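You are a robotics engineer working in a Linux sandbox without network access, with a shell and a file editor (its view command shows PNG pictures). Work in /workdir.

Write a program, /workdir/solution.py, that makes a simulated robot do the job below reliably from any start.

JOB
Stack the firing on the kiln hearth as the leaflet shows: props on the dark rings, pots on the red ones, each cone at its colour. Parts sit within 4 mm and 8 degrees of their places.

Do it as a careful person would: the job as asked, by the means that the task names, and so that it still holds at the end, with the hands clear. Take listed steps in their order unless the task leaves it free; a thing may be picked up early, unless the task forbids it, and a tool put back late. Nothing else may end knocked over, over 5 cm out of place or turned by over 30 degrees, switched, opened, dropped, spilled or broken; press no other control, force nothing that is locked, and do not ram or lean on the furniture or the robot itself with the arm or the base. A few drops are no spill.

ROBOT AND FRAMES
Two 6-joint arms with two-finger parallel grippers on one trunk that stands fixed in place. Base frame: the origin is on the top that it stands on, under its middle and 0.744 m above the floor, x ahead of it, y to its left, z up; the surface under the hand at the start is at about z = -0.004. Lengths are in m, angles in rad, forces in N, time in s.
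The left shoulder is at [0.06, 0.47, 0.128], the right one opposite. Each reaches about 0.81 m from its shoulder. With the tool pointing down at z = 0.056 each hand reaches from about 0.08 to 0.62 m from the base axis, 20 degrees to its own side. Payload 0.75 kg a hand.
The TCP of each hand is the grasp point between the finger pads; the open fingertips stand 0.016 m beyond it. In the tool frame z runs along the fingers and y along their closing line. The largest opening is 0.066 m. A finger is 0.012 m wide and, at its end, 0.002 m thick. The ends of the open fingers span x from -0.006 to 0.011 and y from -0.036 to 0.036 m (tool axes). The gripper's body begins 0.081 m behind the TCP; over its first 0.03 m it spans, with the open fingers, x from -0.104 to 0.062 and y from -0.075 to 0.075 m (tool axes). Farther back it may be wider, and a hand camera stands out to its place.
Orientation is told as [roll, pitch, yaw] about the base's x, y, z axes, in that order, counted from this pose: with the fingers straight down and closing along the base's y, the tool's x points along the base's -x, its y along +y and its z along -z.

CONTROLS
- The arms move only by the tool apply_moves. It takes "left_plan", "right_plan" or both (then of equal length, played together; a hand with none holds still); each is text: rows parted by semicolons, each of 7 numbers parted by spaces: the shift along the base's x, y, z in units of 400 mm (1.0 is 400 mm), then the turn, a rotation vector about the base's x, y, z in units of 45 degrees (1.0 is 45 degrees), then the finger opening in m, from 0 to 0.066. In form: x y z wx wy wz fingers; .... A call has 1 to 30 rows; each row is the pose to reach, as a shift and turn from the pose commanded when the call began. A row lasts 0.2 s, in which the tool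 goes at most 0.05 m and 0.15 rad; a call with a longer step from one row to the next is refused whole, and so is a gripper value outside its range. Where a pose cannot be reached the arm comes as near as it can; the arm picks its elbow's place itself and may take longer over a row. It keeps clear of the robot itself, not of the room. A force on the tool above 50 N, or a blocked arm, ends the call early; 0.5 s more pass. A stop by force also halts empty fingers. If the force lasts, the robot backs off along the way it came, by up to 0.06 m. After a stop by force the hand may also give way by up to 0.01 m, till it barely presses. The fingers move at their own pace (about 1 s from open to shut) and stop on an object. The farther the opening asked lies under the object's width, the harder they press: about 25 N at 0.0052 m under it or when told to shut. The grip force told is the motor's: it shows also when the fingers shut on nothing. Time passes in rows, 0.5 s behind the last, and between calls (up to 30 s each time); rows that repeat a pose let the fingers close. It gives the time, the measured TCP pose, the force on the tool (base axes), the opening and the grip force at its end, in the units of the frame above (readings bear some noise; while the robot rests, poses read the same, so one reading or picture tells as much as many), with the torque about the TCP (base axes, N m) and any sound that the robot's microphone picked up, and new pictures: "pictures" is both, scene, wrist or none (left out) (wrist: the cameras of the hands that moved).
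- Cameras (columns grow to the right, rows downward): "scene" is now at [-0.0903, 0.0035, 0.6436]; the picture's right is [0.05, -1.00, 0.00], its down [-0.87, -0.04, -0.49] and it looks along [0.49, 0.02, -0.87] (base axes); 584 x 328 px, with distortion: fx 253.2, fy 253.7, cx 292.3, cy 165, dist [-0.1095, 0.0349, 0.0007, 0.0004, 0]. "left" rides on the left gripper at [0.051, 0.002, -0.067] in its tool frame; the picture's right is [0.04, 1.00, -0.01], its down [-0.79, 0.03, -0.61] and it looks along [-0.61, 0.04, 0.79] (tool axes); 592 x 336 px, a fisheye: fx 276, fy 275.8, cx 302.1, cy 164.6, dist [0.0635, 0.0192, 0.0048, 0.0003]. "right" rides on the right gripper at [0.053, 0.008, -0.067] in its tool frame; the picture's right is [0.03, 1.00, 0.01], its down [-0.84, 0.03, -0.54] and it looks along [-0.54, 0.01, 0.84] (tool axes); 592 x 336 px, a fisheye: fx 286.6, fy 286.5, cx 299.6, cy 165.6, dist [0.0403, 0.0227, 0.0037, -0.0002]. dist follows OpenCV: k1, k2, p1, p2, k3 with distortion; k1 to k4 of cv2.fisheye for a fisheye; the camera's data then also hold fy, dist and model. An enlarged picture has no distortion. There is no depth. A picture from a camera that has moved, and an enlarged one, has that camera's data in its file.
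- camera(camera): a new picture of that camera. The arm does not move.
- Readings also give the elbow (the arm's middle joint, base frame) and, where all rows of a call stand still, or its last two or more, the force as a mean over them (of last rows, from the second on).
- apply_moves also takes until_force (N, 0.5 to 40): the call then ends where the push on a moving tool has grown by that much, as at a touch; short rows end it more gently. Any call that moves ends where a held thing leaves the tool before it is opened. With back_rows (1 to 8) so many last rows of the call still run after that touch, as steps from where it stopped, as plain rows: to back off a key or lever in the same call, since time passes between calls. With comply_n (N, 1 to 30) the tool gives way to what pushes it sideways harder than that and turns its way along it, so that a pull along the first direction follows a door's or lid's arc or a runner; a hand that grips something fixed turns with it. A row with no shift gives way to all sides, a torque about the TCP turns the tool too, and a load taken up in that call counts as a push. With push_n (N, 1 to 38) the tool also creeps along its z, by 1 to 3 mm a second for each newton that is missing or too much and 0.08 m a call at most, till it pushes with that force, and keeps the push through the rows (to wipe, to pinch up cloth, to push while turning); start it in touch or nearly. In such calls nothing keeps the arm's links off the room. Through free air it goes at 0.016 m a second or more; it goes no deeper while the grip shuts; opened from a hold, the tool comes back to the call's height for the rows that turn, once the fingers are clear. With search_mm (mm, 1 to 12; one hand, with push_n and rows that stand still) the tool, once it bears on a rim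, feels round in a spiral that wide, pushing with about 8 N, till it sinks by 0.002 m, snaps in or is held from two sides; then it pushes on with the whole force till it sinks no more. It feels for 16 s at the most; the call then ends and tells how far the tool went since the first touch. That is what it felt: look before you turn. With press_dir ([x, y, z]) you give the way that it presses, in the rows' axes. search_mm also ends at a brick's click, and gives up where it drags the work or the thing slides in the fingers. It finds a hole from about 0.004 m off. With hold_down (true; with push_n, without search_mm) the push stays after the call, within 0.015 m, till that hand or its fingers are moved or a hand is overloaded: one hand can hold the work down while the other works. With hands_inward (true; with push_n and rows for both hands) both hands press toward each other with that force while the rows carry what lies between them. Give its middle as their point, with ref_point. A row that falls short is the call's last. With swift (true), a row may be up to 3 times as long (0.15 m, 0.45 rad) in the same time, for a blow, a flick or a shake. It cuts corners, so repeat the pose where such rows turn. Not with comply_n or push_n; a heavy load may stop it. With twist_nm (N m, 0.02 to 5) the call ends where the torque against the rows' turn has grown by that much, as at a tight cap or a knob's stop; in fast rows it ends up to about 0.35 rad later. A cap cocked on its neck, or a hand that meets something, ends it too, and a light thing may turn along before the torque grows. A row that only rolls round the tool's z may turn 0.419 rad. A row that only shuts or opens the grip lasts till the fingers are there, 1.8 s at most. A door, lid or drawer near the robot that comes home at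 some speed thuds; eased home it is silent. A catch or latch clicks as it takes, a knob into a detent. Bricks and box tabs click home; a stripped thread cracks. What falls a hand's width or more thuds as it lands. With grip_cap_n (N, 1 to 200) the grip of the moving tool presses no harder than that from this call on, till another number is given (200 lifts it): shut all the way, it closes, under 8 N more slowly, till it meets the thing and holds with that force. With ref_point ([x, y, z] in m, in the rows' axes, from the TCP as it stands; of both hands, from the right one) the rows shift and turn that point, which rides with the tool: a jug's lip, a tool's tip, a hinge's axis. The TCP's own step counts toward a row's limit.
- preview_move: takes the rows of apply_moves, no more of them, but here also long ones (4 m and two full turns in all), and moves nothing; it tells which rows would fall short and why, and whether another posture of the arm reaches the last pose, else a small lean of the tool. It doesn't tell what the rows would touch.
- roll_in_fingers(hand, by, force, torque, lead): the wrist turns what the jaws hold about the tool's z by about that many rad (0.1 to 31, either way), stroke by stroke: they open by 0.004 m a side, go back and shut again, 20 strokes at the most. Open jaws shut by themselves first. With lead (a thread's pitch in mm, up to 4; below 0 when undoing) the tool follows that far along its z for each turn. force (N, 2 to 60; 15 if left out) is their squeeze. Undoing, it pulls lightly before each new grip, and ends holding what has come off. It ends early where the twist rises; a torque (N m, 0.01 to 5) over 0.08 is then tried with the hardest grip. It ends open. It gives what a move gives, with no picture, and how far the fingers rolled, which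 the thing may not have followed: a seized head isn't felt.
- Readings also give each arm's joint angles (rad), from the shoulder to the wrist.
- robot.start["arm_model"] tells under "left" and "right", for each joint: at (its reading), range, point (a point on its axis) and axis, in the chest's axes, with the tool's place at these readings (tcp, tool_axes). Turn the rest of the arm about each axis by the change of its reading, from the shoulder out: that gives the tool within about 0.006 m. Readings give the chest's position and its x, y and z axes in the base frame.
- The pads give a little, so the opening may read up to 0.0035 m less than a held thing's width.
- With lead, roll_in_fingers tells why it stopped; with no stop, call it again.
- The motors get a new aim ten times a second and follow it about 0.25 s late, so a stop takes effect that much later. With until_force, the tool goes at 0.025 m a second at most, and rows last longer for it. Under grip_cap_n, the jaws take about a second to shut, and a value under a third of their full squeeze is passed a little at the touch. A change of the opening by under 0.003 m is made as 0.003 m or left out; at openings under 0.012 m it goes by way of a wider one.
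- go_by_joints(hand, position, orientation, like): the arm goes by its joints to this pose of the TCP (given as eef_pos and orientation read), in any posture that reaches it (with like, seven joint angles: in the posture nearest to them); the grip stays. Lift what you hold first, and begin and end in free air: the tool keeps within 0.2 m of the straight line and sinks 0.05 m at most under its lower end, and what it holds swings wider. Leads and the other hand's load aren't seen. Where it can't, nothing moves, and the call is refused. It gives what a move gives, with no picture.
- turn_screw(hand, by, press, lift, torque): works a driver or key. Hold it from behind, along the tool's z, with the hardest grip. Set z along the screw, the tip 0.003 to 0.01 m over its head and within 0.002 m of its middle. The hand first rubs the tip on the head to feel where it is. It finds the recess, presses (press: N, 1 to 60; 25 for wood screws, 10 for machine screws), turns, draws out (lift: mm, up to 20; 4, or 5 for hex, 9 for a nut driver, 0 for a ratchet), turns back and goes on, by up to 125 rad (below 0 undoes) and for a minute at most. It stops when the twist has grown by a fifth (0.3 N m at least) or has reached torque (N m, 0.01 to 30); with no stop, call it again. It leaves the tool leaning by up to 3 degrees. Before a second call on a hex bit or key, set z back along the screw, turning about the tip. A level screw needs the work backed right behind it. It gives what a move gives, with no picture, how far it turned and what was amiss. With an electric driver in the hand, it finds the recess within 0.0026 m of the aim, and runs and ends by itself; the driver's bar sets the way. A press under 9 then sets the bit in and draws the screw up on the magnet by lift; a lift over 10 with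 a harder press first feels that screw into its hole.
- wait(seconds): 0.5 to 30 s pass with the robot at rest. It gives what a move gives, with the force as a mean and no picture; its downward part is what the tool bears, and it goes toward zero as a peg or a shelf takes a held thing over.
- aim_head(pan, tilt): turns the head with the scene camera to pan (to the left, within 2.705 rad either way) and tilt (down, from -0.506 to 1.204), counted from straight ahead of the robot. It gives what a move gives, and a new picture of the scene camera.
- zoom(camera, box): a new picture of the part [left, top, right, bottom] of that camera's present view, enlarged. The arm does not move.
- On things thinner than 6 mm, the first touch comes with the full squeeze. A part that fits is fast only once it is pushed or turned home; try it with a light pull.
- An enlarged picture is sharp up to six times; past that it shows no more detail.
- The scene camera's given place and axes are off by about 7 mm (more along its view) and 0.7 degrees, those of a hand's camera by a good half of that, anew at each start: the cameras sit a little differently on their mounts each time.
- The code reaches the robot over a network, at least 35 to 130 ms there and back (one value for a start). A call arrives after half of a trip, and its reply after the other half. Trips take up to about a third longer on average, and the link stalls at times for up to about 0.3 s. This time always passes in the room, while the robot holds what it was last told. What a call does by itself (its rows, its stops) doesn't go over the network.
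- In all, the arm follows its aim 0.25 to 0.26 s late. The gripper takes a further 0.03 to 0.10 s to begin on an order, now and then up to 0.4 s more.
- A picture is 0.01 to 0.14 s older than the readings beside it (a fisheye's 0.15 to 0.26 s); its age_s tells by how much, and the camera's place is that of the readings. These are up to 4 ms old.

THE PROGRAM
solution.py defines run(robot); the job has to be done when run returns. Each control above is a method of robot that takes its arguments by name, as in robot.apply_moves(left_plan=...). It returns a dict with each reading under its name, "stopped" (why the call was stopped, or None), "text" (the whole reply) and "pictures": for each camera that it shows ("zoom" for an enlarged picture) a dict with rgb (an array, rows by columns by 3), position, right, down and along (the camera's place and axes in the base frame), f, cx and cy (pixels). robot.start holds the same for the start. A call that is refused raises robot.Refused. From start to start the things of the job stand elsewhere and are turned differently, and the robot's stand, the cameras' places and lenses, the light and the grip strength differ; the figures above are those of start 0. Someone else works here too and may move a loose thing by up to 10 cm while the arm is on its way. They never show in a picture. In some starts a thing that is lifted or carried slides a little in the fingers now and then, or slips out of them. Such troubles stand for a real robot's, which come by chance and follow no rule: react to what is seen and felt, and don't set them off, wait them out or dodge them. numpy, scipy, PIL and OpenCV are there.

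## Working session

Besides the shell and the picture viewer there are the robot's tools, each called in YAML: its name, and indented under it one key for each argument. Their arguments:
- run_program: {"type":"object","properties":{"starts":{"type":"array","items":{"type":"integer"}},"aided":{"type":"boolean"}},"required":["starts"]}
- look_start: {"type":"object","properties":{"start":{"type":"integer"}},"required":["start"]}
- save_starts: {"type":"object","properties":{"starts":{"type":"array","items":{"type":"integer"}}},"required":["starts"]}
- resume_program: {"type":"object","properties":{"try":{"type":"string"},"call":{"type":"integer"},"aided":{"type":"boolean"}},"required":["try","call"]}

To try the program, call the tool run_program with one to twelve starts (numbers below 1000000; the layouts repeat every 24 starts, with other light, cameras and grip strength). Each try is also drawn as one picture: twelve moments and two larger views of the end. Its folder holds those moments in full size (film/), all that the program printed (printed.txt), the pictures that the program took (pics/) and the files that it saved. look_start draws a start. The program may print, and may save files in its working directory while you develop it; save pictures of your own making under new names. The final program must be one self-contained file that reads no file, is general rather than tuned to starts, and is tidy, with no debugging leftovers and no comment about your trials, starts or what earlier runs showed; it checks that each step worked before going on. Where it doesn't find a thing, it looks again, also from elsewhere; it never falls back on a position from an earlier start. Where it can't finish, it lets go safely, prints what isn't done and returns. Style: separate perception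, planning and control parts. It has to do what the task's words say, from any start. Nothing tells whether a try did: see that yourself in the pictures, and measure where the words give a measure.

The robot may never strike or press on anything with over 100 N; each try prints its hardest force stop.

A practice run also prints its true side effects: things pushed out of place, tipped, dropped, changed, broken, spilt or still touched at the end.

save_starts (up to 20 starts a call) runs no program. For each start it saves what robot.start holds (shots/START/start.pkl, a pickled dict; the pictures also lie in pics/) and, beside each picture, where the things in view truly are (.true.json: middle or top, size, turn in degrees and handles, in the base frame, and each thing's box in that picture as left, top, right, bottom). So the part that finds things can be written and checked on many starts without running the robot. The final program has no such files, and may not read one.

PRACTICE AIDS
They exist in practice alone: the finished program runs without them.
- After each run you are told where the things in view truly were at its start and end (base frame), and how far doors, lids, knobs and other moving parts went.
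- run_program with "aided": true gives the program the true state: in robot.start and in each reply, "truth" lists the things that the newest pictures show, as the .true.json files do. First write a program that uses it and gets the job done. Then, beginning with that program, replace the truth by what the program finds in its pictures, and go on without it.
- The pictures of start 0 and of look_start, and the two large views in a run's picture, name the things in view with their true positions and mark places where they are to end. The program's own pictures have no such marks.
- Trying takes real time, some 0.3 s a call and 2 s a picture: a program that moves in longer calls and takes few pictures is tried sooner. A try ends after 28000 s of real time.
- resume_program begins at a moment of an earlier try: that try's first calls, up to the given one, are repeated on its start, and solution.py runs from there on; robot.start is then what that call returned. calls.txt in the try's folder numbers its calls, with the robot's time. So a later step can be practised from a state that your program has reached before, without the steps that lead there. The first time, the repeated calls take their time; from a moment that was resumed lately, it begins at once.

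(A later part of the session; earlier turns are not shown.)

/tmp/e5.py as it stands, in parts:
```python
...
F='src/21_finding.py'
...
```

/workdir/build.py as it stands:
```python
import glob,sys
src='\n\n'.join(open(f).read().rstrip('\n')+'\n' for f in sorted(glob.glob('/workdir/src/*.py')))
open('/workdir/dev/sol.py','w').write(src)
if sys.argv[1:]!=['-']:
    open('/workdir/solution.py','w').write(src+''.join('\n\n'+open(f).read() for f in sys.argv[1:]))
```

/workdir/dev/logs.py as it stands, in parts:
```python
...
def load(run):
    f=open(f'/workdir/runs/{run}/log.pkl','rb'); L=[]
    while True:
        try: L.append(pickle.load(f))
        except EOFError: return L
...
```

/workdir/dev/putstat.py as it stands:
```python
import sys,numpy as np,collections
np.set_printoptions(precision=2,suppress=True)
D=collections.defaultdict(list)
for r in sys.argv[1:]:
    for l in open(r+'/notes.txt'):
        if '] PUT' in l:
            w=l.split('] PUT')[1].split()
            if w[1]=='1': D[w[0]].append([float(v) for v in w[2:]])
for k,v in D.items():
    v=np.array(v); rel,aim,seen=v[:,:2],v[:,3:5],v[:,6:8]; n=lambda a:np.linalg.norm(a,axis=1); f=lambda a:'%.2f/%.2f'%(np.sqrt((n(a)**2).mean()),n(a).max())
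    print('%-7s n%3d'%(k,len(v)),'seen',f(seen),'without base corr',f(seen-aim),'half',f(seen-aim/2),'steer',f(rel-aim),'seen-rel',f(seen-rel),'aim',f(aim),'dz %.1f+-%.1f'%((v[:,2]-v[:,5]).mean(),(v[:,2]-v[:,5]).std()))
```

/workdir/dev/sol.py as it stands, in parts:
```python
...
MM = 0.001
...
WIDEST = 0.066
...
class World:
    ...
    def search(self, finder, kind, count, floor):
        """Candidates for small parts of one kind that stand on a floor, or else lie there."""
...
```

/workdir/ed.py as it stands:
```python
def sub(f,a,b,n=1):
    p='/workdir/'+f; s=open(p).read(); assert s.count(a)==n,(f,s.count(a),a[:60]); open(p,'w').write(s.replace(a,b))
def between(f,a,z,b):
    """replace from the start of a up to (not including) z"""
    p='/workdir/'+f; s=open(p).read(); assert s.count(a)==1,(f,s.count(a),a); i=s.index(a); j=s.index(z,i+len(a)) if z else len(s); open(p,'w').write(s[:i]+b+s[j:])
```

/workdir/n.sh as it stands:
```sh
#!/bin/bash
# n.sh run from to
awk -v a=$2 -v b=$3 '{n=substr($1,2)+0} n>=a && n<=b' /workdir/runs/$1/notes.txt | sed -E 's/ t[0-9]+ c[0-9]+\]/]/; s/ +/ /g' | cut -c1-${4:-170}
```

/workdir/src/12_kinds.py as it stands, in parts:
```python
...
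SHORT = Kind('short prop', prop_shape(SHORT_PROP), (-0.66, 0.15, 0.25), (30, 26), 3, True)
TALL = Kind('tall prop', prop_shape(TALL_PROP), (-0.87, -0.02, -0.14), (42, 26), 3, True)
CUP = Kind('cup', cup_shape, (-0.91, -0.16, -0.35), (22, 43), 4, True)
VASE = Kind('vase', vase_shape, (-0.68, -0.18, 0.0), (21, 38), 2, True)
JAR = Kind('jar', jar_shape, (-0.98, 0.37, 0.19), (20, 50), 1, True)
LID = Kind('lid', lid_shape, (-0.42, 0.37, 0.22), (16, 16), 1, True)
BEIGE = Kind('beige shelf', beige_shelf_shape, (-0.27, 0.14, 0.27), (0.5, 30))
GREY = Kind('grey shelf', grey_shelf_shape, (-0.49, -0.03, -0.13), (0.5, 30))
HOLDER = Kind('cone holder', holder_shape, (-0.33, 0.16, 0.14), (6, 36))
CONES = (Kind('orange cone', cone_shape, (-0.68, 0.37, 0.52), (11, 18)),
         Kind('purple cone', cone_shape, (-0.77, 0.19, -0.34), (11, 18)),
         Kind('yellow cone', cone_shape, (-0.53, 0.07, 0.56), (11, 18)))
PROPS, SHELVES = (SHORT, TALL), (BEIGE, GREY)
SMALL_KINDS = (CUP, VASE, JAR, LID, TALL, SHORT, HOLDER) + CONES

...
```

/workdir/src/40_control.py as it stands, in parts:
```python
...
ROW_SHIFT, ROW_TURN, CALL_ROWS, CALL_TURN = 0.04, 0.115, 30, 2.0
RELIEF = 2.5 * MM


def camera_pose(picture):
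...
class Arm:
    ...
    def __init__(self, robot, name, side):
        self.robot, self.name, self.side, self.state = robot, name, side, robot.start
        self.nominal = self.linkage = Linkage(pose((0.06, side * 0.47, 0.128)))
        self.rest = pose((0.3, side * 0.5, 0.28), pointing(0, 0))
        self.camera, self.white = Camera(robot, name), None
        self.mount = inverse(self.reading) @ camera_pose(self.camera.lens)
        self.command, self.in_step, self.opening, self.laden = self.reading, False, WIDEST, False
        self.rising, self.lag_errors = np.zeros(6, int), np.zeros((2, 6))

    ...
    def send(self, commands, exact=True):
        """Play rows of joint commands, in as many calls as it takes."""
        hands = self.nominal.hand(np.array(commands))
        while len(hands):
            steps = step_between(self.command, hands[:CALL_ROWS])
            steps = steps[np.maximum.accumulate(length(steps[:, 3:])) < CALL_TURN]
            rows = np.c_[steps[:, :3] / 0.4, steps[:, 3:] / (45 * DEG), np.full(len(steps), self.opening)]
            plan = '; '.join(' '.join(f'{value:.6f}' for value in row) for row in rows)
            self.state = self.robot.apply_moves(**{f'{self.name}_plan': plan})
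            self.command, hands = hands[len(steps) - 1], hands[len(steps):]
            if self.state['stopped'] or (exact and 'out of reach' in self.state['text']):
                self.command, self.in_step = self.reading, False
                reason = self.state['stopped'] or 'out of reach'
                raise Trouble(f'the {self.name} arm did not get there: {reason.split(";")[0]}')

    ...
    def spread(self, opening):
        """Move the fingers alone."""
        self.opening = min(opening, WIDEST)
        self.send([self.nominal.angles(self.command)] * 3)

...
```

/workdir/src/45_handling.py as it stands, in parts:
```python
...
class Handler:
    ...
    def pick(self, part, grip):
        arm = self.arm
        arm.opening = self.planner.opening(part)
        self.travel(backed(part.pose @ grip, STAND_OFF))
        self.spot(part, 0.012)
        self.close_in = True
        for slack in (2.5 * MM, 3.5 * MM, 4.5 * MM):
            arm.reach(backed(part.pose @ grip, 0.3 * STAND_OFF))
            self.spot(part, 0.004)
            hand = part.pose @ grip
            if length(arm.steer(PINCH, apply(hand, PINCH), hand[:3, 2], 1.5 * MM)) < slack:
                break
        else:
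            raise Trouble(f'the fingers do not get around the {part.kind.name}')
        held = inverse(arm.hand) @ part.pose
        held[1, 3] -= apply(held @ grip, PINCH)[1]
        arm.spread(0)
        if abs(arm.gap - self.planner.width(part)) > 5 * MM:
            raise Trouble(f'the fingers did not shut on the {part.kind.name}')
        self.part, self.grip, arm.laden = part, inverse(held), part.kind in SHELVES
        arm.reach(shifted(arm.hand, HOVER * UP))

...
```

```bash
cd /workdir && cat > dev/dragstat.py <<'E'
import sys,re,numpy as np,collections
W={'prop':26,'cup':43,'vase':38,'jar':50,'lid':16,'shelf':30,'holder':36,'cone':18}
A=collections.defaultdict(list)
for d in sys.argv[1:]:
    sc=None;gap=None;force=None
    try: L=open(d+'/notes.txt').readlines()
    except: continue
    for l in L:
        m=re.search(r'calibrated scale \S+ -> (\S+)',l)
        if m: sc=float(m.group(1))
        m=re.search(r'glide .* gap (\S+)',l)
        if m: g=float(m.group(1))
        m=re.search(r'spread ([\d.]+) -> \S+ force (\d+)',l)
        if m and float(m.group(1))>0: gap=g
        elif m: force=int(m.group(2))
        m=re.search(r'\[(\d+) .*PUT (\w+) (\d) (.*)',l)
        if m and sc:
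            v=np.array(m.group(4).split(),float); k=m.group(2); e=np.hypot(*(v[6:8]-v[:2]))
            A[k].append((W[k]*sc-gap,e))
            if e>3.5: print(d[5:],m.group(1),k,m.group(3),'err %.1f'%e,'deficit %.1f'%(W[k]*sc-gap),'force',force,'dz %.1f'%v[2])
for k,a in A.items():
    a=np.array(a); print(k,len(a),'deficit pct',np.percentile(a[:,0],[5,25,50,75,95,100]).round(1))
E
python3 dev/dragstat.py runs/021_* runs/032_* runs/033_* runs/034_* runs/035_*
```

```text
033_start147 251 cup 1 err 8.7 deficit 3.6 force 26 dz 0.5
033_start152 793 cone 1 err 7.4 deficit 1.2 force 33 dz 2.4
033_start152 1170 holder 1 err 6.7 deficit 0.6 force 33 dz 0.7
033_start152 1229 lid 0 err 8.2 deficit 1.9 force 33 dz -0.2
033_start152 1850 holder 1 err 4.2 deficit 0.6 force 33 dz 0.6
033_start80 334 prop 1 err 5.8 deficit 1.4 force 33 dz 0.5
034_start240 655 cone 1 err 5.5 deficit 0.9 force 27 dz -0.3
034_start242 412 vase 1 err 5.1 deficit 2.7 force 32 dz -0.9
034_start242 594 lid 1 err 8.4 deficit 1.7 force 33 dz 0.2
034_start245 541 holder 0 err 6.5 deficit 0.7 force 34 dz 1.5
035_start267 249 cup 1 err 9.8 deficit 3.6 force 32 dz -0.1
035_start267 285 cup 1 err 8.0 deficit 4.0 force 30 dz 1.3
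035_start272 738 holder 0 err 7.9 deficit 1.0 force 25 dz 1.1
prop 232 deficit pct [1.2 1.3 1.5 1.5 1.8 1.9]
cup 151 deficit pct [1.6 2.2 2.7 3.3 4.  4.5]
shelf 87 deficit pct [0.1 0.2 0.2 0.3 0.5 0.7]
vase 81 deficit pct [1.1 1.4 1.6 2.1 2.9 3.1]
jar 42 deficit pct [2.1 2.3 3.7 4.1 4.9 4.9]
holder 85 deficit pct [0.3 0.4 0.6 0.6 0.9 1.1]
lid 43 deficit pct [1.5 1.6 1.7 1.8 1.9 2. ]
cone 210 deficit pct [0.9 1.1 1.2 1.2 1.3 1.4]
```

```bash
cd /workdir && cat > /tmp/e.py <<'E'
import sys; sys.path.insert(0,'/workdir')
from ed import *
sub('src/12_kinds.py','PROPS, SHELVES = (SHORT, TALL), (BEIGE, GREY)','PROPS, POTS, SHELVES = (SHORT, TALL), (CUP, VASE, JAR), (BEIGE, GREY)')
sub('src/12_kinds.py','SMALL_KINDS = (CUP, VASE, JAR, LID, TALL, SHORT, HOLDER) + CONES','SMALL_KINDS = POTS + (LID, TALL, SHORT, HOLDER) + CONES')
sub('src/40_control.py','RELIEF = 2.5 * MM\n','RELIEF = 2.5 * MM\nGENTLE_SQUEEZE, FULL_SQUEEZE = 16, 200\n')
sub('src/40_control.py','''        self.command, self.in_step, self.opening, self.laden = self.reading, False, WIDEST, False
''','''        self.command, self.in_step = self.reading, False
        self.opening, self.squeeze, self.laden = WIDEST, FULL_SQUEEZE, False
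''')
sub('src/40_control.py',"self.robot.apply_moves(**{f'{self.name}_plan': plan})","self.robot.apply_moves(grip_cap_n=self.squeeze, **{f'{self.name}_plan': plan})")
sub('src/45_handling.py','''        arm.spread(0)
''','''        arm.squeeze = GENTLE_SQUEEZE if part.kind in POTS else FULL_SQUEEZE
        arm.spread(0)
''')
E
python3 /tmp/e.py && python3 build.py dev/debug.py
```

```text
(no output)
```

run_program:
  starts: [267,147,242]
  aided: true

```text
start 267: the program ran to its end; ended at 1505 s after 1036 calls; force stops 0; side effects: none; picture: runs/036_start267/film.png
truly, at the start (base frame, m): short prop middle [0.128, -0.113, 0.015], turned 51.0 degrees; short prop middle [0.193, 0.076, 0.015], turned -155.0 degrees; short prop middle [0.167, -0.031, 0.015], turned -67.0 degrees; tall prop middle [0.243, -0.05, 0.022], turned -127.0 degrees; tall prop middle [0.141, 0.101, 0.022], turned 117.0 degrees; tall prop middle [0.26, -0.198, 0.022], turned -124.0 degrees; beige kiln shelf middle [0.245, 0.298, 0.007], turned -90.0 degrees; grey kiln shelf middle [0.424, 0.276, 0.006], turned -101.0 degrees; tasting cup middle [0.413, -0.205, 0.011], turned 0.0 degrees; tasting cup middle [0.112, -0.332, 0.011], turned 71.0 degrees; tasting cup middle [0.417, -0.269, 0.011], turned -15.0 degrees; tasting cup middle [0.298, -0.436, 0.011], turned -119.0 degrees; bud vase middle [0.502, -0.304, 0.018], turned -90.0 degrees; bud vase middle [0.254, 0.01, 0.018], turned -1.0 degrees; salt jar middle [0.309, -0.273, 0.01], turned -95.0 degrees; salt jar lid middle [0.502, -0.181, 0.004], turned 60.0 degrees
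truly, at the end (base frame, m): short prop middle [0.381, -0.106, 0.056], turned 99.0 degrees; short prop middle [0.36, 0.085, 0.056], turned 177.0 degrees; tall prop middle [0.358, 0.091, 0.118], turned 164.0 degrees; tall prop middle [0.382, -0.104, 0.118], turned -130.0 degrees; beige kiln shelf middle [0.393, -0.01, 0.083], turned -96.0 degrees; grey kiln shelf middle [0.392, -0.01, 0.153], turned -95.0 degrees; tasting cup middle [0.421, -0.049, 0.051], turned -37.0 degrees; tasting cup middle [0.428, 0.021, 0.051], turned -85.0 degrees; tasting cup middle [0.354, -0.044, 0.051], turned 43.0 degrees; tasting cup middle [0.362, 0.028, 0.051], turned -102.0 degrees; bud vase middle [0.387, -0.068, 0.114], turned -36.0 degrees; bud vase middle [0.398, 0.048, 0.114], turned 68.0 degrees; salt jar middle [0.385, -0.081, 0.175], turned -129.0 degrees; salt jar lid middle [0.384, -0.081, 0.199], turned 23.0 degrees; cone plaque middle [0.401, 0.064, 0.164], turned -96.0 degrees; yellow cone middle [0.369, 0.067, 0.193], turned -96.0 degrees
The firing is stacked.
calls 1036 cpu 102

start 147: the program ran to its end; ended at 1340 s after 914 calls; force stops 0; side effects: none; picture: runs/036_start147/film.png
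truly, at the start (base frame, m): short prop middle [0.128, -0.113, 0.015], turned 52.0 degrees; short prop middle [0.193, 0.076, 0.015], turned -155.0 degrees; short prop middle [0.167, -0.031, 0.015], turned -67.0 degrees; tall prop middle [0.243, -0.05, 0.022], turned -127.0 degrees; tall prop middle [0.141, 0.101, 0.022], turned 117.0 degrees; tall prop middle [0.26, -0.198, 0.022], turned -124.0 degrees; beige kiln shelf middle [0.245, 0.298, 0.007], turned -90.0 degrees; grey kiln shelf middle [0.424, 0.276, 0.006], turned -101.0 degrees; tasting cup middle [0.413, -0.205, 0.011], turned 0.0 degrees; tasting cup middle [0.112, -0.332, 0.011], turned 71.0 degrees; tasting cup middle [0.417, -0.269, 0.011], turned -15.0 degrees; tasting cup middle [0.298, -0.435, 0.011], turned -119.0 degrees; bud vase middle [0.502, -0.304, 0.018], turned -90.0 degrees; bud vase middle [0.254, 0.01, 0.018], turned -1.0 degrees; salt jar middle [0.309, -0.273, 0.01], turned -95.0 degrees; salt jar lid middle [0.502, -0.181, 0.004], turned 60.0 degrees
truly, at the end (base frame, m): short prop middle [0.382, -0.105, 0.056], turned 104.0 degrees; short prop middle [0.362, 0.089, 0.056], turned 176.0 degrees; short prop middle [0.442, 0.08, 0.056], turned -15.0 degrees; tall prop middle [0.443, 0.079, 0.118], turned -104.0 degrees; tall prop middle [0.362, 0.089, 0.118], turned 132.0 degrees; tall prop middle [0.381, -0.106, 0.118], turned -132.0 degrees; beige kiln shelf middle [0.392, -0.01, 0.083], turned -96.0 degrees; grey kiln shelf middle [0.393, -0.01, 0.153], turned -96.0 degrees; tasting cup middle [0.421, -0.05, 0.051], turned -37.0 degrees; tasting cup middle [0.429, 0.021, 0.051], turned -51.0 degrees; tasting cup middle [0.354, -0.043, 0.051], turned 22.0 degrees; tasting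 cup middle [0.362, 0.029, 0.051], turned -110.0 degrees; bud vase middle [0.385, -0.069, 0.114], turned -37.0 degrees; bud vase middle [0.399, 0.048, 0.114], turned 67.0 degrees; salt jar middle [0.386, -0.078, 0.175], turned -132.0 degrees; salt jar lid middle [0.386, -0.078, 0.199], turned 28.0 degrees
Setback: the cup is not where it was.
The firing is stacked.
calls 914 cpu 102

start 242: the program ran to its end; ended at 1277 s after 882 calls; force stops 0; side effects: none; picture: runs/036_start242/film.png
truly, at the start (base frame, m): short prop middle [0.24, 0.099, 0.024], turned -144.0 degrees; short prop middle [0.144, 0.046, 0.024], turned 81.0 degrees; short prop middle [0.311, -0.228, 0.024], turned -108.0 degrees; tall prop middle [0.214, 0.159, 0.032], turned 14.0 degrees; tall prop middle [0.169, 0.301, 0.032], turned 80.0 degrees; tall prop middle [0.517, -0.074, 0.032], turned -142.0 degrees; beige kiln shelf middle [0.502, 0.331, 0.017], turned 95.0 degrees; grey kiln shelf middle [0.316, 0.4, 0.017], turned 89.0 degrees; tasting cup middle [0.338, -0.313, 0.019], turned -74.0 degrees; tasting cup middle [0.402, -0.192, 0.019], turned 145.0 degrees; tasting cup middle [0.094, -0.239, 0.019], turned 109.0 degrees; tasting cup middle [0.521, 0.003, 0.019], turned 54.0 degrees; bud vase middle [0.487, -0.324, 0.027], turned 21.0 degrees; bud vase middle [0.402, -0.414, 0.027], turned -140.0 degrees; salt jar middle [0.346, -0.381, 0.018], turned -102.0 degrees; salt jar lid middle [0.184, -0.039, 0.012], turned -88.0 degrees
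truly, at the end (base frame, m): short prop middle [0.432, 0.131, 0.07], turned -140.0 degrees; short prop middle [0.341, 0.137, 0.07], turned 63.0 degrees; short prop middle [0.373, -0.081, 0.07], turned -67.0 degrees; tall prop middle [0.434, 0.13, 0.14], turned 33.0 degrees; tall prop middle [0.34, 0.137, 0.14], turned 94.0 degrees; tall prop middle [0.374, -0.082, 0.14], turned -138.0 degrees; beige kiln shelf middle [0.38, 0.025, 0.101], turned -94.0 degrees; grey kiln shelf middle [0.38, 0.027, 0.179], turned -94.0 degrees; tasting cup middle [0.419, 0.063, 0.065], turned 43.0 degrees; tasting cup middle [0.415, -0.016, 0.065], turned 156.0 degrees; tasting cup middle [0.339, -0.011, 0.065], turned -172.0 degrees; tasting cup middle [0.346, 0.068, 0.065], turned 58.0 degrees; bud vase middle [0.384, 0.091, 0.135], turned 159.0 degrees; bud vase middle [0.377, -0.04, 0.135], turned -179.0 degrees; salt jar middle [0.375, -0.051, 0.204], turned -17.0 degrees; salt jar lid middle [0.374, -0.052, 0.231], turned -48.0 degrees
Setback: the right arm did not get there: stopped in row 6 (right hand): the held thing left the tool.
The firing is stacked.
calls 882 cpu 83
```

```bash
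cd /workdir && python3 dev/dragstat.py runs/036_*; python3 dev/putstat.py runs/036_*;  grep -h "MOVE\|TROUBLE\|REVIEW" runs/036_start267/notes.txt | sed -E 's/ t[0-9]+ c[0-9]+\]/]/; s/ +/ /g; s/yaw \S+ tilt 0//g' | cut -c1-190 | head -70
```

```text
036_start147 243 cup 1 err 9.4 deficit 3.4 force 15 dz 0.3
036_start267 246 cup 1 err 9.4 deficit 3.2 force 15 dz -0.2
prop 18 deficit pct [1.2 1.4 1.5 1.5 1.8 1.8]
cup 14 deficit pct [1.4 2.1 2.4 3.1 3.3 3.4]
shelf 8 deficit pct [0.2 0.3 0.3 0.4 0.4 0.4]
vase 6 deficit pct [0.9 0.9 1.1 1.3 2.2 2.5]
jar 3 deficit pct [3.  3.1 3.3 4.  4.5 4.6]
holder 7 deficit pct [0.6 0.6 0.9 0.9 1.  1. ]
lid 3 deficit pct [1.6 1.6 1.6 1.7 1.8 1.8]
cone 20 deficit pct [1.1 1.1 1.2 1.2 1.2 1.2]
prop    n 18 seen 1.35/2.37 without base corr 1.66/2.39 half 1.47/2.34 steer 0.90/1.67 seen-rel 1.06/1.47 aim 0.76/1.32 dz 0.4+-0.7
cup     n 14 seen 3.85/9.58 without base corr 4.07/10.18 half 3.95/9.88 steer 1.01/1.80 seen-rel 3.66/9.42 aim 0.55/0.77 dz 0.1+-0.3
shelf   n  6 seen 0.95/1.36 without base corr 1.02/1.46 half 0.98/1.36 steer 0.98/1.27 seen-rel 0.90/1.30 aim 0.18/0.35 dz 0.8+-0.9
vase    n  6 seen 1.05/1.60 without base corr 1.36/2.16 half 1.18/1.87 steer 1.00/1.47 seen-rel 0.98/1.22 aim 0.58/0.96 dz -0.3+-0.2
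jar     n  3 seen 0.82/1.11 without base corr 1.47/1.74 half 1.03/1.09 steer 0.88/1.04 seen-rel 0.65/0.73 aim 1.19/1.32 dz -0.1+-0.2
holder  n  4 seen 1.50/1.76 without base corr 1.15/1.42 half 1.26/1.54 steer 1.14/1.50 seen-rel 0.55/0.74 aim 0.92/1.15 dz 1.2+-0.8
lid     n  3 seen 0.62/0.89 without base corr 0.95/0.98 half 0.75/0.93 steer 0.71/0.96 seen-rel 0.58/0.62 aim 0.57/0.68 dz 0.9+-0.7
cone    n 10 seen 2.42/7.01 without base corr 0.73/1.15 half 1.44/3.84 steer 0.92/1.54 seen-rel 0.58/0.98 aim 2.12/6.46 dz 0.6+-0.4
[46] REVIEW
[47] MOVE short prop left seat cost 3.5 lean 10 from [159.8 -30.3 -8.1]  to [436.9 78.4 33.9] 
[82] REVIEW short prop 0.98 1.1/0.0;
[83] MOVE short prop left seat cost 3.1 lean 0 from [186.7 77.5 -8.1]  to [355.4 87.7 33.9] 
[111] REVIEW short prop 0.97 1.1/0.0; short prop 0.97 2.1/0.0;
[112] MOVE short prop right seat cost 3.2 lean 0 from [ 120.3 -111.4 -8.1]  to [ 374.5 -106. 33.9] 
[152] REVIEW short prop 0.97 1.1/0.0; short prop 0.98 2.1/0.0; short prop 0.97 1.3/0.0;
[153] MOVE cup right seat cost 6.6 lean -30 from [ 101.9 -331.3 -8.1]  to [422.7 19.9 33.9] 
[185] REVIEW short prop 0.97 1.1/0.0; short prop 0.98 2.1/0.0; short prop 0.97 1.3/0.0; cup 0.92 1.8/0.0;
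[186] MOVE cup right seat cost 3.5 lean 10 from [ 404.2 -206.6 -8.1]  to [414.6 -50.5 33.9] 
[215] REVIEW short prop 0.97 1.1/0.0; short prop 0.98 2.1/0.0; short prop 0.98 1.3/0.0; cup 0.92 1.8/0.0; cup 0.94 1.9/0.0;
[216] MOVE cup right seat cost 3.3 lean 0 from [ 408.3 -270. -8.1]  to [347.9 -42.8 33.9] 
[245] REVIEW short prop 0.97 1.1/0.0; short prop 0.97 2.0/0.0; short prop 0.96 1.2/0.0; cup 0.93 1.7/0.0; cup 0.97 1.9/0.0; cup 0.95 9.6/0.0;
[246] MOVE cup right seat cost 3.6 lean 0 from [353.3 -34.9 33.9]  to [347.9 -42.8 33.9] 
[281] REVIEW short prop 0.97 1.1/0.0; short prop 0.97 2.0/0.0; short prop 0.97 1.2/0.0; cup 0.93 1.7/0.0; cup 0.95 1.9/0.0; cup 0.93 2.6/0.0;
[282] MOVE cup right seat cost 4.9 lean 10 from [ 286.9 -435.9 -8.1]  to [356. 27.6 33.9] 
[322] REVIEW short prop 0.96 1.1/0.0; short prop 0.97 2.1/0.0; short prop 0.97 1.2/0.0; cup 0.96 1.8/0.0; cup 0.95 1.9/0.0; cup 0.95 1.0/0.0; cup 0.94 2.6/0.0;
[323] MOVE beige shelf left seat cost 5.2 lean -20 from [240.5 298.3 3.6] yaw -90 tilt 5 to [385.3 -11.5 80.5] 
[359] REVIEW beige shelf 0.96 1.2/0.1;
[360] MOVE tall prop left seat cost 3.6 lean 10 from [236.2 -50.1 -8.1]  to [437.4 78.9 88.9] 
[388] REVIEW beige shelf 0.97 1.4/0.1; tall prop 0.91 1.0/0.0;
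[389] MOVE tall prop left seat cost 3.1 lean 0 from [135.6 102.5 -8.1]  to [355.9 88.4 88.9] 
[417] REVIEW beige shelf 0.97 1.4/0.1; tall prop 0.92 0.9/0.0; tall prop 0.96 2.6/0.0;
[418] MOVE tall prop right seat cost 3.1 lean 0 from [ 251.5 -198.4 -8.1]  to [ 374.7 -105.3 88.9] 
[445] REVIEW beige shelf 0.97 1.3/0.1; tall prop 0.92 1.0/0.0; tall prop 0.96 2.7/0.0; tall prop 0.89 1.0/0.0;
[446] MOVE vase right seat cost 5.3 lean 20 from [247.2 10.6 -8.1]  to [392.5 47.5 88.9] 
[471] REVIEW beige shelf 0.96 1.3/0.1; tall prop 0.92 1.0/0.0; tall prop 0.97 2.7/0.0; tall prop 0.89 1.0/0.0; vase 0.88 1.0/0.0;
[472] MOVE vase right seat cost 3.3 lean 0 from [ 493.3 -305.7 -8.1]  to [378.9 -69.2 88.9] 
[498] REVIEW beige shelf 0.96 1.3/0.1; tall prop 0.93 1.0/0.0; tall prop 0.96 2.7/0.0; tall prop 0.89 1.1/0.0; vase 0.88 1.1/0.0; vase 0.86 1.8/0.0;
[499] MOVE grey shelf left ASIDE cost 9.6 lean 0 from [419.7 274.8 3.4] yaw -101 tilt 5 to [ 45. 225. -8.1] 
[531] REVIEW grey shelf 0.81 ;
[532] MOVE grey shelf left seat cost 6.2 lean -30 from [ 45.5 227.3 -11. ] yaw 90 tilt 1 to [385.3 -11.5 150.5] 
[562] REVIEW grey shelf 0.82 0.2/0.0;
[563] MOVE jar right seat cost 3.6 lean 10 from [ 300.2 -273.5 -8.1]  to [377.4 -80.2 158.8] 
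[592] REVIEW grey shelf 0.82 0.2/0.1; jar 0.96 1.2/0.0;
[593] MOVE cone holder right ASIDE cost 7.1 lean 0 from [ 511.7 -484.4 -8.1]  to [180. 15. -8.1] 
[621] REVIEW cone holder 1.00 ;
[622] MOVE cone holder left seat cost 3.9 lean 10 from [180. 16.9 -8.1]  to [393.9 62.9 158.8] 
[649] REVIEW grey shelf 0.83 0.7/0.1; jar 0.95 1.6/0.0; cone holder 0.84 1.6/0.4;
[650] MOVE lid right seat cost 4.0 lean 10 from [ 494.3 -183.2 -8.1]  to [377.6 -81.8 187.8] 
[685] REVIEW grey shelf 0.82 0.6/0.1; jar 0.86 1.6/0.0; cone holder 0.84 1.5/0.4; lid 0.88 0.9/0.0;
[687] MOVE orange cone right ASIDE cost 8.1 lean 0 from [ 438.1 -309.5 -8.1]  to [210. 60. -8.1] 
[715] REVIEW orange cone 0.98 ;
[717] MOVE orange cone left seat cost 4.8 lean -20 from [209. 59.6 -8.1]  to [426.6 58.6 165.7] 
[795] REVIEW grey shelf 0.95 3.2/0.8; jar 0.86 1.2/0.0; cone holder 0.96 3.9/2.2; lid 0.79 1.2/0.0; orange cone 0.86 1.0/0.7;
[796] MOVE orange cone left ASIDE cost 9.3 lean 20 from [421.4 63.3 165.7]  to [150. 0. -8.1] 
[826] REVIEW orange cone 1.00 ;
[827] MOVE cone holder left seat cost 4.4 lean 10 from [390.7 65.1 158.8]  to [392.2 63.3 158.8] 
[856] REVIEW grey shelf 0.79 2.7/0.7; jar 0.90 1.3/0.0; cone holder 0.93 2.3/0.6; lid 0.86 1.1/0.0;
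[858] MOVE orange cone left seat cost 4.7 lean 20 from [149.1 -0.3 -8.1]  to [425.3 59. 165.7] 
[896] REVIEW grey shelf 0.92 2.6/0.8; jar 0.83 1.3/0.0; cone holder 0.94 3.6/0.6; lid 0.78 1.2/0.0; orange cone 0.88 0.8/0.0;
[897] MOVE purple cone right ASIDE cost 8.3 lean 0 from [ 198. -123.4 -8.1]  to [210. 0. -8.1] 
[925] REVIEW purple cone 0.97 ;
[926] MOVE purple cone left seat cost 5.2 lean -10 from [209. -0.6 -8.1]  to [395.1 63.1 165.7] 
[959] REVIEW grey shelf 0.92 2.6/0.8; jar 0.83 1.3/0.0; cone holder 0.90 3.2/0.5; lid 0.79 1.2/0.0; orange cone 0.92 0.8/0.0; purple cone 0.82 0.8/0.5;
[960] MOVE yellow cone right ASIDE cost 7.9 lean 0 from [ 106.1 -251.9 -8.1]  to [210. 0. -8.1] 
[990] REVIEW yellow cone 0.92 ;
[991] MOVE yellow cone left seat cost 4.6 lean 10 from [210.3 -1.1 -8.1]  to [363.3 66.3 165.7] 
[1035] REVIEW grey shelf 0.91 2.6/0.8; jar 0.84 1.3/0.0; cone holder 0.87 3.3/0.5; lid 0.79 1.2/0.0; orange cone 0.94 0.9/0.2; purple cone 0.85 0.9/0.1; yellow cone 0.92 0.2/1.0;
```

```bash
cd /workdir && ./n.sh 036_start267 717 796 230 | grep -v "glide [0-9][0-9][0-9]mm"; ./n.sh 035_start267 675 755 230 | grep "steer\|spread\|MOVE"
```

```text
[717] TABS ['orange cone', 'purple cone', 'yellow cone']
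[717] MOVE orange cone left seat cost 4.8 lean -20 from [209. 59.6 -8.1] yaw -30 tilt 0 to [426.6 58.6 165.7] yaw -96 tilt 0
[720] glide 65mm [-1.1 -1.1 0.3] at [193. 33. 79.] gap 33.4
[721] near orange cone 0.94 [ 0.5 -0.4 0.2] [ 0. 0. -0.1]
[722] glide 46mm [-0.4 -1.2 1.1] at [202. 46. 37.] gap 33.4
[723] near orange cone 0.98 [0.3 0. 0.2] [ 0. -0.1 0. ]
[729] steer 20.8/1.0 11.0/0.8 7.8/1.1 3.2/0.2 0.8/0.9 0.5/0.3 -0.9/1.9
[730] spread 0.0 -> 15.6 force 31 [ 0.4 0.5 -0.2] [ 0.1 -0.2 -0. ]
[731] glide 20mm [-0.6 0.3 -1.4] at [206. 56. 36.] gap 15.6
[734] glide 68mm [-2.7 0.3 -0.4] at [418. 59. 216.] gap 15.6
[735] held orange cone 0.96 [-0.7 0.1 0. ] [ 0.2 -0. 0.3]
[735] base cone holder 0.89 [-0.4 0.3 -0.1] [-0. -0. -0.1]
[736] glide 11mm [-0.6 0.3 2.1] at [421. 60. 207.] gap 15.6
[737] held orange cone 0.92 [0. 0. 0.1] [ 0. -0. -0.]
[737] base cone holder 0.90 [-0.2 0.6 -0.1] [-0. -0. 0.]
[764] steer 16.2/0.9 11.5/0.4 6.8/0.4 4.9/0.8 4.6/0.9 4.6/0.9 4.6/0.9 4.8/0.7 6.3/0.3 6.4/1.5 5.8/1.8 5.7/1.0 5.7/1.0 5.8/0.9 5.9/0.4 6.1/0.6 5.3/1.6 5.3/1.5 5.6/0.5 5.5/0.6 5.4/0.7 5.4/0.7 5.3/0.7 5.4/0.7 5.4/0.7 5.3/0.4 5.4/0.3 
[765] glide 9mm [-0.1 0.8 0.5] at [421. 61. 205.] gap 15.6
[766] held orange cone 0.93 [-0. -0. 0.] [-0. -0. -0.1]
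[766] base cone holder 0.95 [-3.3 3.3 0.2] [0. 0. 1.1]
[782] steer 14.3/3.6 7.2/2.7 5.2/2.7 5.2/1.0 5.2/0.8 5.3/0.6 5.1/0.8 5.1/0.6 5.1/0.3 5.0/0.3 5.0/0.3 5.0/0.3 4.9/0.7 5.0/0.5 4.9/0.5 4.9/0.5 4.9/0.5
[783] glide 9mm [-0.7 0.2 0.1] at [418. 63. 205.] gap 15.6
[784] held orange cone 0.95 [0.1 0.1 0. ] [ 0.1 -0.2 -0. ]
[784] base cone holder 0.90 [-5.3 3.6 0. ] [ 0. -0. 1.4]
[789] steer 14.3/1.6 12.2/2.2 5.3/1.1 1.2/1.0 -0.2/1.1 0.1/1.5
[790] spread 33.8 -> 33.4 force 0 [-1. -0.5 4.3] [-0. -0. 0.1]
[791] glide 19mm [-0.4 -0.2 1.2] at [409. 64. 215.] gap 33.4
[792] glide 44mm [0.3 0.5 0.4] at [394. 66. 257.] gap 33.4
[795] REVIEW grey shelf 0.95 3.2/0.8; jar 0.86 1.2/0.0; cone holder 0.96 3.9/2.2; lid 0.79 1.2/0.0; orange cone 0.86 1.0/0.7;
[796] PUT cone 1 -5.07 5.16 0.16 -5.34 3.64 0.04 -5.17 4.73 -0.00
[796] MOVE orange cone left ASIDE cost 9.3 lean 20 from [421.4 63.3 165.7] yaw -95 tilt 0 to [150. 0. -8.1] yaw 150 tilt 0
[681] steer 16.7/1.6 16.7/0.8 16.4/5.1 12.8/3.8 9.8/2.7 5.2/0.7 2.9/1.4 -0.5/2.9 -1.2/2.9
[682] spread 0.0 -> 32.7 force 31 [ 0.1 -0.5 0.1] [-0.1 -0. -0. ]
[693] steer 11.0/2.3 6.3/3.0 2.1/2.7 1.8/2.1 1.5/2.2 1.5/2.2
[705] steer 12.7/0.6 13.1/1.5 5.2/1.1 4.1/2.2 4.0/2.2 5.9/0.4 6.4/0.4 6.5/1.7 1.0/0.3 1.0/0.1 0.8/0.5
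[706] spread 50.6 -> 50.5 force 0 [ 0.3 -0.3 -0.5] [ 0. -0. 0.]
[711] MOVE lid right seat cost 4.0 lean 10 from [ 494.3 -183.3 -7.9] yaw -0 tilt 0 to [378.1 -80.4 187.9] yaw -36 tilt 0
[720] steer 20.3/0.5 12.4/0.9 6.1/0.6 3.0/0.8 -2.1/2.4 -2.1/2.5
[734] steer 18.4/2.1 16.6/4.2 8.5/1.9 6.1/1.2 4.3/0.5 2.5/1.2 2.8/0.5 2.8/0.5 2.7/0.2 2.6/0.7 2.4/1.6 -0.2/1.1 -0.2/1.1
[735] spread 0.0 -> 13.3 force 32 [-0.8 -0.4 -0.5] [0. 0.2 0.1]
[748] steer 16.2/0.7 11.6/0.6 11.6/0.6 7.3/0.2 4.3/0.5 3.7/0.2 0.5/0.2 0.4/0.4
[749] spread 31.9 -> 32.3 force 0 [-0.4 -0.6 0. ] [-0.2 0.1 0. ]
[755] MOVE orange cone right ASIDE cost 8.0 lean 0 from [ 438.1 -309.6 -7.9] yaw -93 tilt 0 to [210. 60. -7.9] yaw -30 tilt 0
```

```bash
cd /workdir && cat > dev/conestat.py <<'E'
import sys,re,numpy as np,collections
runs=collections.Counter(); n=0; tries=collections.Counter()
for d in sys.argv[1:]:
    kind=None; held=False; cur=[]
    for l in open(d+'/notes.txt'):
        m=re.search(r'\[(\d+) .*MOVE (.*?) (left|right) (\w+) cost \S+ lean (\S+)',l)
        if m: kind=m.groups(); held=False; cur=[]
        if 'spread 0.0' in l: held=True
        elif 'spread' in l and held and kind[1].endswith(' cone') and kind[3]=='seat':
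            tries[len(cur)]+=1
            if len(cur)>1 or len(cur[0].split())>13: print(d[5:],*kind); [print('     ',c[:200]) for c in cur]
        if ' steer ' in l:
            t=l.split('steer')[1].strip(); s=np.array([tuple(map(float,x.split('/'))) for x in t.split()])
            if held: cur.append(t)
            else:
                k=0; ref=s[0,0]
                for a in s[1:,0]:
                    if a<ref-0.7:
                        if ref<7: runs[k]+=1
                        k=0; ref=a
                    else: k+=1
print(sorted(runs.items())); print(tries)
E
python3 dev/conestat.py runs/034_* runs/035_* runs/036_*
```

```text
035_start264 717 yellow cone left seat 10
      14.2/0.1 9.9/0.5 9.2/0.7 8.8/0.7 8.2/0.7 5.2/1.2 5.2/1.0 5.2/1.0 5.2/0.9 5.3/0.3 5.4/1.6 4.0/0.9 3.8/0.9 0.6/0.5 0.6/0.6
035_start267 918 yellow cone left seat 10
      14.4/1.0 11.7/1.1 7.9/1.7 7.9/1.7 7.9/1.5 10.0/0.3 9.9/1.2 10.0/1.3 10.1/1.3 10.2/1.8 6.5/1.0 6.5/0.9 6.6/0.6 6.7/0.6 6.7/0.6
      12.2/2.0 11.8/2.3 2.7/0.8 0.6/0.4 0.5/0.3
035_start272 855 orange cone left seat 30
      16.6/4.2 11.8/1.0 9.1/1.1 8.1/1.1 8.1/0.8 8.2/1.0 8.4/1.0 8.5/0.7 8.7/1.1 8.7/1.1 7.3/1.4 3.3/0.4 1.8/0.6 0.9/0.8 0.1/0.7 0.1/0.7
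035_start272 896 purple cone left seat -20
      17.8/2.2 11.4/1.8 9.5/1.1 9.5/1.0 9.5/1.0 9.6/0.7 7.7/1.2 7.6/1.2 6.5/0.4 4.1/0.8 3.2/0.5 1.4/0.5 0.3/0.5 0.3/0.5
036_start242 844 yellow cone left seat 10
      14.7/1.0 9.6/0.4 7.9/1.1 7.9/1.1 7.9/1.1 8.9/0.6 9.3/0.4 9.3/0.2 9.5/2.0 7.6/1.4 4.6/0.5 2.9/0.5 0.3/0.2 0.3/0.2
036_start267 717 orange cone left seat -20
      16.2/0.9 11.5/0.4 6.8/0.4 4.9/0.8 4.6/0.9 4.6/0.9 4.6/0.9 4.8/0.7 6.3/0.3 6.4/1.5 5.8/1.8 5.7/1.0 5.7/1.0 5.8/0.9 5.9/0.4 6.1/0.6 5.3/1.6 5.3/1.5 5.6/0.5 5.5/0.6 5.4/0.7 5.4/0.7 5.3/0.7 5.4/0.7 5.4/0.
      14.3/3.6 7.2/2.7 5.2/2.7 5.2/1.0 5.2/0.8 5.3/0.6 5.1/0.8 5.1/0.6 5.1/0.3 5.0/0.3 5.0/0.3 5.0/0.3 4.9/0.7 5.0/0.5 4.9/0.5 4.9/0.5 4.9/0.5
      14.3/1.6 12.2/2.2 5.3/1.1 1.2/1.0 -0.2/1.1 0.1/1.5
036_start267 858 orange cone left seat 20
      16.4/1.8 11.5/1.9 7.9/1.9 8.0/0.3 6.7/0.4 5.8/0.9 5.8/0.7 5.8/0.6 5.8/0.8 6.0/1.1 2.6/0.5 1.2/0.5 1.2/0.7 1.2/0.8
[(0, 1267), (1, 38), (2, 4), (3, 1), (4, 4), (5, 2)]
Counter({1: 58, 2: 1, 3: 1})
```

```bash
cd /workdir && cat dev/logs.py | head -30; cat > dev/trace.py <<'E'
import sys,pickle,numpy as np
def rec(d):
    f=open(d+'/log.pkl','rb')
    while True:
        try: yield pickle.load(f)
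        except EOFError: return
if __name__=='__main__':
    d=sys.argv[1]; p=np.array(eval(sys.argv[2])); last={}
    for n,name,k,r,s in rec(d):
        for t in r.get('truth') or []:
            m=np.array(t.get('middle') or t.get('top'))
            if np.hypot(*(m[:2]-p))<float(sys.argv[3]):
                if t['name'] not in last or np.abs(last[t['name']]-m).max()>0: print(n,name,t['name'],m,t.get('turn'))
                last[t['name']]=m
E
python3 - <<'E'
import sys; sys.path.insert(0,'/workdir/dev')
from trace import *
for n,name,k,r,s in rec('/workdir/runs/036_start267'):
    if r.get('truth'): print(r['truth'][0]); break
E
python3 dev/trace.py runs/036_start267 "(0.362,0.089)" 0.008
```

```text
from dry import *
import glob,json
def load(run):
    f=open(f'/workdir/runs/{run}/log.pkl','rb'); L=[]
    while True:
        try: L.append(pickle.load(f))
        except EOFError: return L
def reading(r,h): return pose(r[h+'_eef_pos'],Rotation.from_euler('xyz',r[h+'_orientation']).as_matrix()@pointing(0,0))
def joints(r,h): s=1 if h=='left' else -1; return np.delete(r[h+'_joint angles'],2)*[-s,1,1,-s,1,-s]
def moves(L,h):
    side=1 if h=='left' else -1; K=Linkage(pose((0.06,side*0.47,0.128))); cmd=None; out=[]
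    for n,name,k,r,_ in L:
        if name=='go_by_joints' and k['hand']==h: cmd=pose(k['position'],pointing(0,0))
        if name=='apply_moves' and h+'_plan' in k and cmd is not None:
            rows=np.array([[float(v) for v in x.split()] for x in k[h+'_plan'].split(';')]); C=np.array([nudged(cmd,x[:6]*([0.4]*3+[45*DEG]*3)) for x in rows]); cmd=C[-1]
            out.append(dict(n=n,c=K.angles(cmd),rows=K.angles(C),q=joints(r,h),e=K.angles(reading(r,h)),T=reading(r,h),F=K.hand(joints(r,h)),o=rows[-1,6],gap=r[h+'_opening'],r=r))
            if r['stopped']: cmd=reading(r,h)
    return out
class Pic:
    def __init__(s,n,cam,meta,file,snap): s.n,s.cam,s.meta,s.file,s.snap=n,cam,meta,file,snap
    def view(s): return viewof(dict(s.meta,rgb=cv2.imread(s.file)[...,::-1].copy()))
def pics(run):
    Z=[x for x in load(run) if x[1]=='zoom']; F=sorted(glob.glob(f'/workdir/runs/{run}/pics/*_zoom.png'),key=lambda f:int(f.split('/')[-1].split('_')[0]))
    return [Pic(n,k['camera'],r['pictures']['zoom'],f,s) for (n,_,k,r,s),f in zip(Z,F)]
def survey(P,i=0,head=None):
    V=[p.view() for p in P[i:i+9]]; read=V[0].camera; down=inverse(read)@pose(read[:3,3],LOOKING_DOWN); head=read if head is None else head
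    for v in V: v.camera=head
    x,y,z=head[:3,3]; return merge(V,head@down,750,np.array([y-0.7,x-0.85])/z,np.array([y+0.66,x+0.1])/z)
def surveys(P):
    """indices in P where a survey starts"""
{'name': 'short prop', 'centre': [0.128, -0.113, 0.015], 'size': [0.024, 0.024, 0.047], 'yaw': 51.0, 'tilt': 0, 'foot_top_z': [-0.008, 0.038]}Traceback (most recent call last):
  File "/workdir/dev/trace.py", line 12, in <module>
    if np.hypot(*(m[:2]-p))<float(sys.argv[3]):
                  ~^^^^
IndexError: too many indices for array: array is 0-dimensional, but 1 were indexed
```

```bash
cd /workdir && mv dev/trace.py dev/ttrace.py && sed -i "s/t.get('middle') or t.get('top')/t.get('centre') or t.get('top')/; s/t.get('turn')/t.get('yaw')/" dev/ttrace.py && python3 dev/ttrace.py runs/036_start267 "(0.362,0.089)" 0.008;  python3 dev/ttrace.py runs/036_start267 "(0.3925,-0.01)" 0.008
```

```text
97 apply_moves short prop [0.362 0.087 0.076] 177.0
99 apply_moves short prop [0.362 0.087 0.07 ] 177.0
101 apply_moves short prop [0.362 0.089 0.064] 177.0
102 apply_moves short prop [0.362 0.089 0.061] 177.0
103 apply_moves short prop [0.362 0.089 0.06 ] 177.0
104 apply_moves short prop [0.362 0.089 0.058] 177.0
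105 apply_moves short prop [0.361 0.087 0.056] 177.0
106 apply_moves short prop [0.36  0.087 0.056] 177.0
354 apply_moves short prop [0.361 0.086 0.056] 177.0
405 apply_moves tall prop [0.362 0.088 0.14 ] 163.0
407 apply_moves tall prop [0.363 0.091 0.13 ] 163.0
409 apply_moves tall prop [0.364 0.09  0.128] 163.0
410 apply_moves tall prop [0.362 0.091 0.12 ] 163.0
411 apply_moves tall prop [0.361 0.091 0.119] 163.0
412 apply_moves tall prop [0.361 0.09  0.121] 163.0
413 apply_moves tall prop [0.361 0.091 0.118] 163.0
643 apply_moves tall prop [0.361 0.09  0.118] 163.0
755 apply_moves tall prop [0.361 0.091 0.118] 163.0
764 apply_moves tall prop [0.36  0.091 0.118] 163.0
769 apply_moves short prop [0.36  0.086 0.056] 177.0
769 apply_moves tall prop [0.358 0.092 0.118] 164.0
774 apply_moves tall prop [0.358 0.091 0.118] 164.0
777 apply_moves tall prop [0.357 0.091 0.118] 164.0
850 apply_moves short prop [0.36  0.085 0.056] 177.0
850 apply_moves tall prop [0.358 0.091 0.118] 164.0
889 apply_moves short prop [0.36  0.086 0.056] 177.0
891 apply_moves short prop [0.36  0.085 0.056] 177.0
339 apply_moves beige kiln shelf [ 0.391 -0.013  0.107] -96.0
341 apply_moves beige kiln shelf [ 0.392 -0.012  0.104] -96.0
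343 apply_moves beige kiln shelf [ 0.392 -0.01   0.094] -96.0
344 apply_moves beige kiln shelf [ 0.392 -0.01   0.092] -96.0
345 apply_moves beige kiln shelf [ 0.392 -0.011  0.091] -96.0
346 apply_moves beige kiln shelf [ 0.391 -0.01   0.086] -96.0
347 apply_moves beige kiln shelf [ 0.392 -0.01   0.085] -96.0
349 apply_moves beige kiln shelf [ 0.393 -0.011  0.087] -96.0
351 apply_moves beige kiln shelf [ 0.393 -0.01   0.086] -96.0
354 apply_moves beige kiln shelf [ 0.393 -0.01   0.083] -96.0
550 apply_moves grey kiln shelf [ 0.389 -0.011  0.174] -96.0
552 apply_moves grey kiln shelf [ 0.39  -0.012  0.168] -96.0
554 apply_moves grey kiln shelf [ 0.392 -0.012  0.162] -96.0
555 apply_moves grey kiln shelf [ 0.393 -0.011  0.154] -96.0
556 apply_moves beige kiln shelf [ 0.393 -0.009  0.083] -96.0
556 apply_moves grey kiln shelf [ 0.393 -0.01   0.154] -96.0
557 apply_moves beige kiln shelf [ 0.393 -0.01   0.083] -96.0
557 apply_moves grey kiln shelf [ 0.393 -0.01   0.153] -96.0
643 apply_moves grey kiln shelf [ 0.394 -0.011  0.153] -96.0
645 apply_moves grey kiln shelf [ 0.393 -0.011  0.153] -96.0
753 apply_moves grey kiln shelf [ 0.394 -0.011  0.153] -96.0
755 apply_moves grey kiln shelf [ 0.393 -0.01   0.153] -96.0
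756 apply_moves beige kiln shelf [ 0.393 -0.009  0.083] -96.0
757 apply_moves beige kiln shelf [ 0.393 -0.01   0.083] -96.0
757 apply_moves grey kiln shelf [ 0.394 -0.01   0.153] -96.0
758 apply_moves grey kiln shelf [ 0.393 -0.01   0.153] -96.0
759 apply_moves grey kiln shelf [ 0.394 -0.01   0.153] -96.0
762 apply_moves grey kiln shelf [ 0.393 -0.01   0.153] -96.0
769 apply_moves beige kiln shelf [ 0.393 -0.009  0.083] -96.0
769 apply_moves grey kiln shelf [ 0.392 -0.009  0.153] -95.0
771 apply_moves beige kiln shelf [ 0.393 -0.01   0.083] -96.0
776 apply_moves grey kiln shelf [ 0.391 -0.009  0.153] -95.0
778 apply_moves grey kiln shelf [ 0.391 -0.01   0.153] -95.0
850 apply_moves grey kiln shelf [ 0.392 -0.01   0.153] -95.0
```

```bash
cd /workdir && cat > dev/caught.py <<'E'
import sys,re,numpy as np,collections
C=collections.defaultdict(lambda:np.zeros(4,int)); F=collections.defaultdict(list)
for d in sys.argv[1:]:
    kind=None; held=False; sc=1; rev=None
    for l in open(d+'/notes.txt'):
        m=re.search(r'calibrated scale \S+ -> (\S+)',l)
        if m: sc=float(m.group(1))
        m=re.search(r'\[(\d+) .*MOVE (.*?) (left|right) (\w+) cost \S+ lean (\S+)',l)
        if m: kind=m.groups(); held=False
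        if 'spread 0.0' in l: held=True
        if ' steer ' in l and held and kind[3]=='seat':
            k=kind[1].split()[-1]; s=np.array([tuple(map(float,x.split('/'))) for x in l.split('steer')[1].split()])
            b={'cone':5.7,'lid':7}.get(k,0)*sc; tol=0.6 if b else 1
            C[k]+=[1,((abs(s[:,0]-b)<2)&(s[:,1]>tol+1)).any(),s[-1,1]>1.4,s[-1,1]>1.8]
        if 'REVIEW' in l and kind and kind[3]=='seat':
            v=[x for x in l.split('REVIEW')[1].split(';') if kind[1] in x and '/' in x]
            if len(v)=={'short prop':3,'tall prop':3,'cup':4,'vase':2}.get(kind[1],1): F[kind[1]]+=[float(x.split()[-1].split('/')[0]) for x in v]
for k,v in C.items(): print(k,v)
for k,v in F.items(): print(k,len(v),np.percentile(v,[50,75,90,97]).round(1),'>2.0: %.2f >2.3: %.2f'%((np.array(v)>2).mean(),(np.array(v)>2.3).mean()))
E
python3 dev/caught.py runs/034_* runs/033_start1[024]* runs/033_start2*
```

```text
prop [102   0   6   1]
cup [65  0  2  0]
shelf [33  0  1  0]
vase [36  0  1  1]
jar [17  0  0  0]
holder [17  0  0  0]
lid [17  0  0  0]
cone [50  0  0  0]
short prop 51 [1.  1.4 1.7 2.3] >2.0: 0.06 >2.3: 0.04
cup 64 [0.9 1.2 1.6 1.8] >2.0: 0.02 >2.3: 0.02
beige shelf 20 [1.2 1.6 2.3 2.5] >2.0: 0.20 >2.3: 0.10
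tall prop 51 [1.3 1.6 2.  2.5] >2.0: 0.10 >2.3: 0.06
vase 34 [1.1 1.7 2.2 2.4] >2.0: 0.12 >2.3: 0.09
grey shelf 18 [1.7 2.  2.7 2.9] >2.0: 0.28 >2.3: 0.17
jar 17 [1.4 1.7 1.8 2.2] >2.0: 0.06 >2.3: 0.06
cone holder 17 [1.6 1.9 2.4 2.5] >2.0: 0.18 >2.3: 0.18
lid 17 [0.9 1.1 1.3 1.4] >2.0: 0.00 >2.3: 0.00
orange cone 17 [0.4 0.7 0.7 0.9] >2.0: 0.00 >2.3: 0.00
purple cone 17 [0.4 0.6 0.7 0.8] >2.0: 0.00 >2.3: 0.00
yellow cone 16 [0.5 0.7 1.  1.1] >2.0: 0.00 >2.3: 0.00
```

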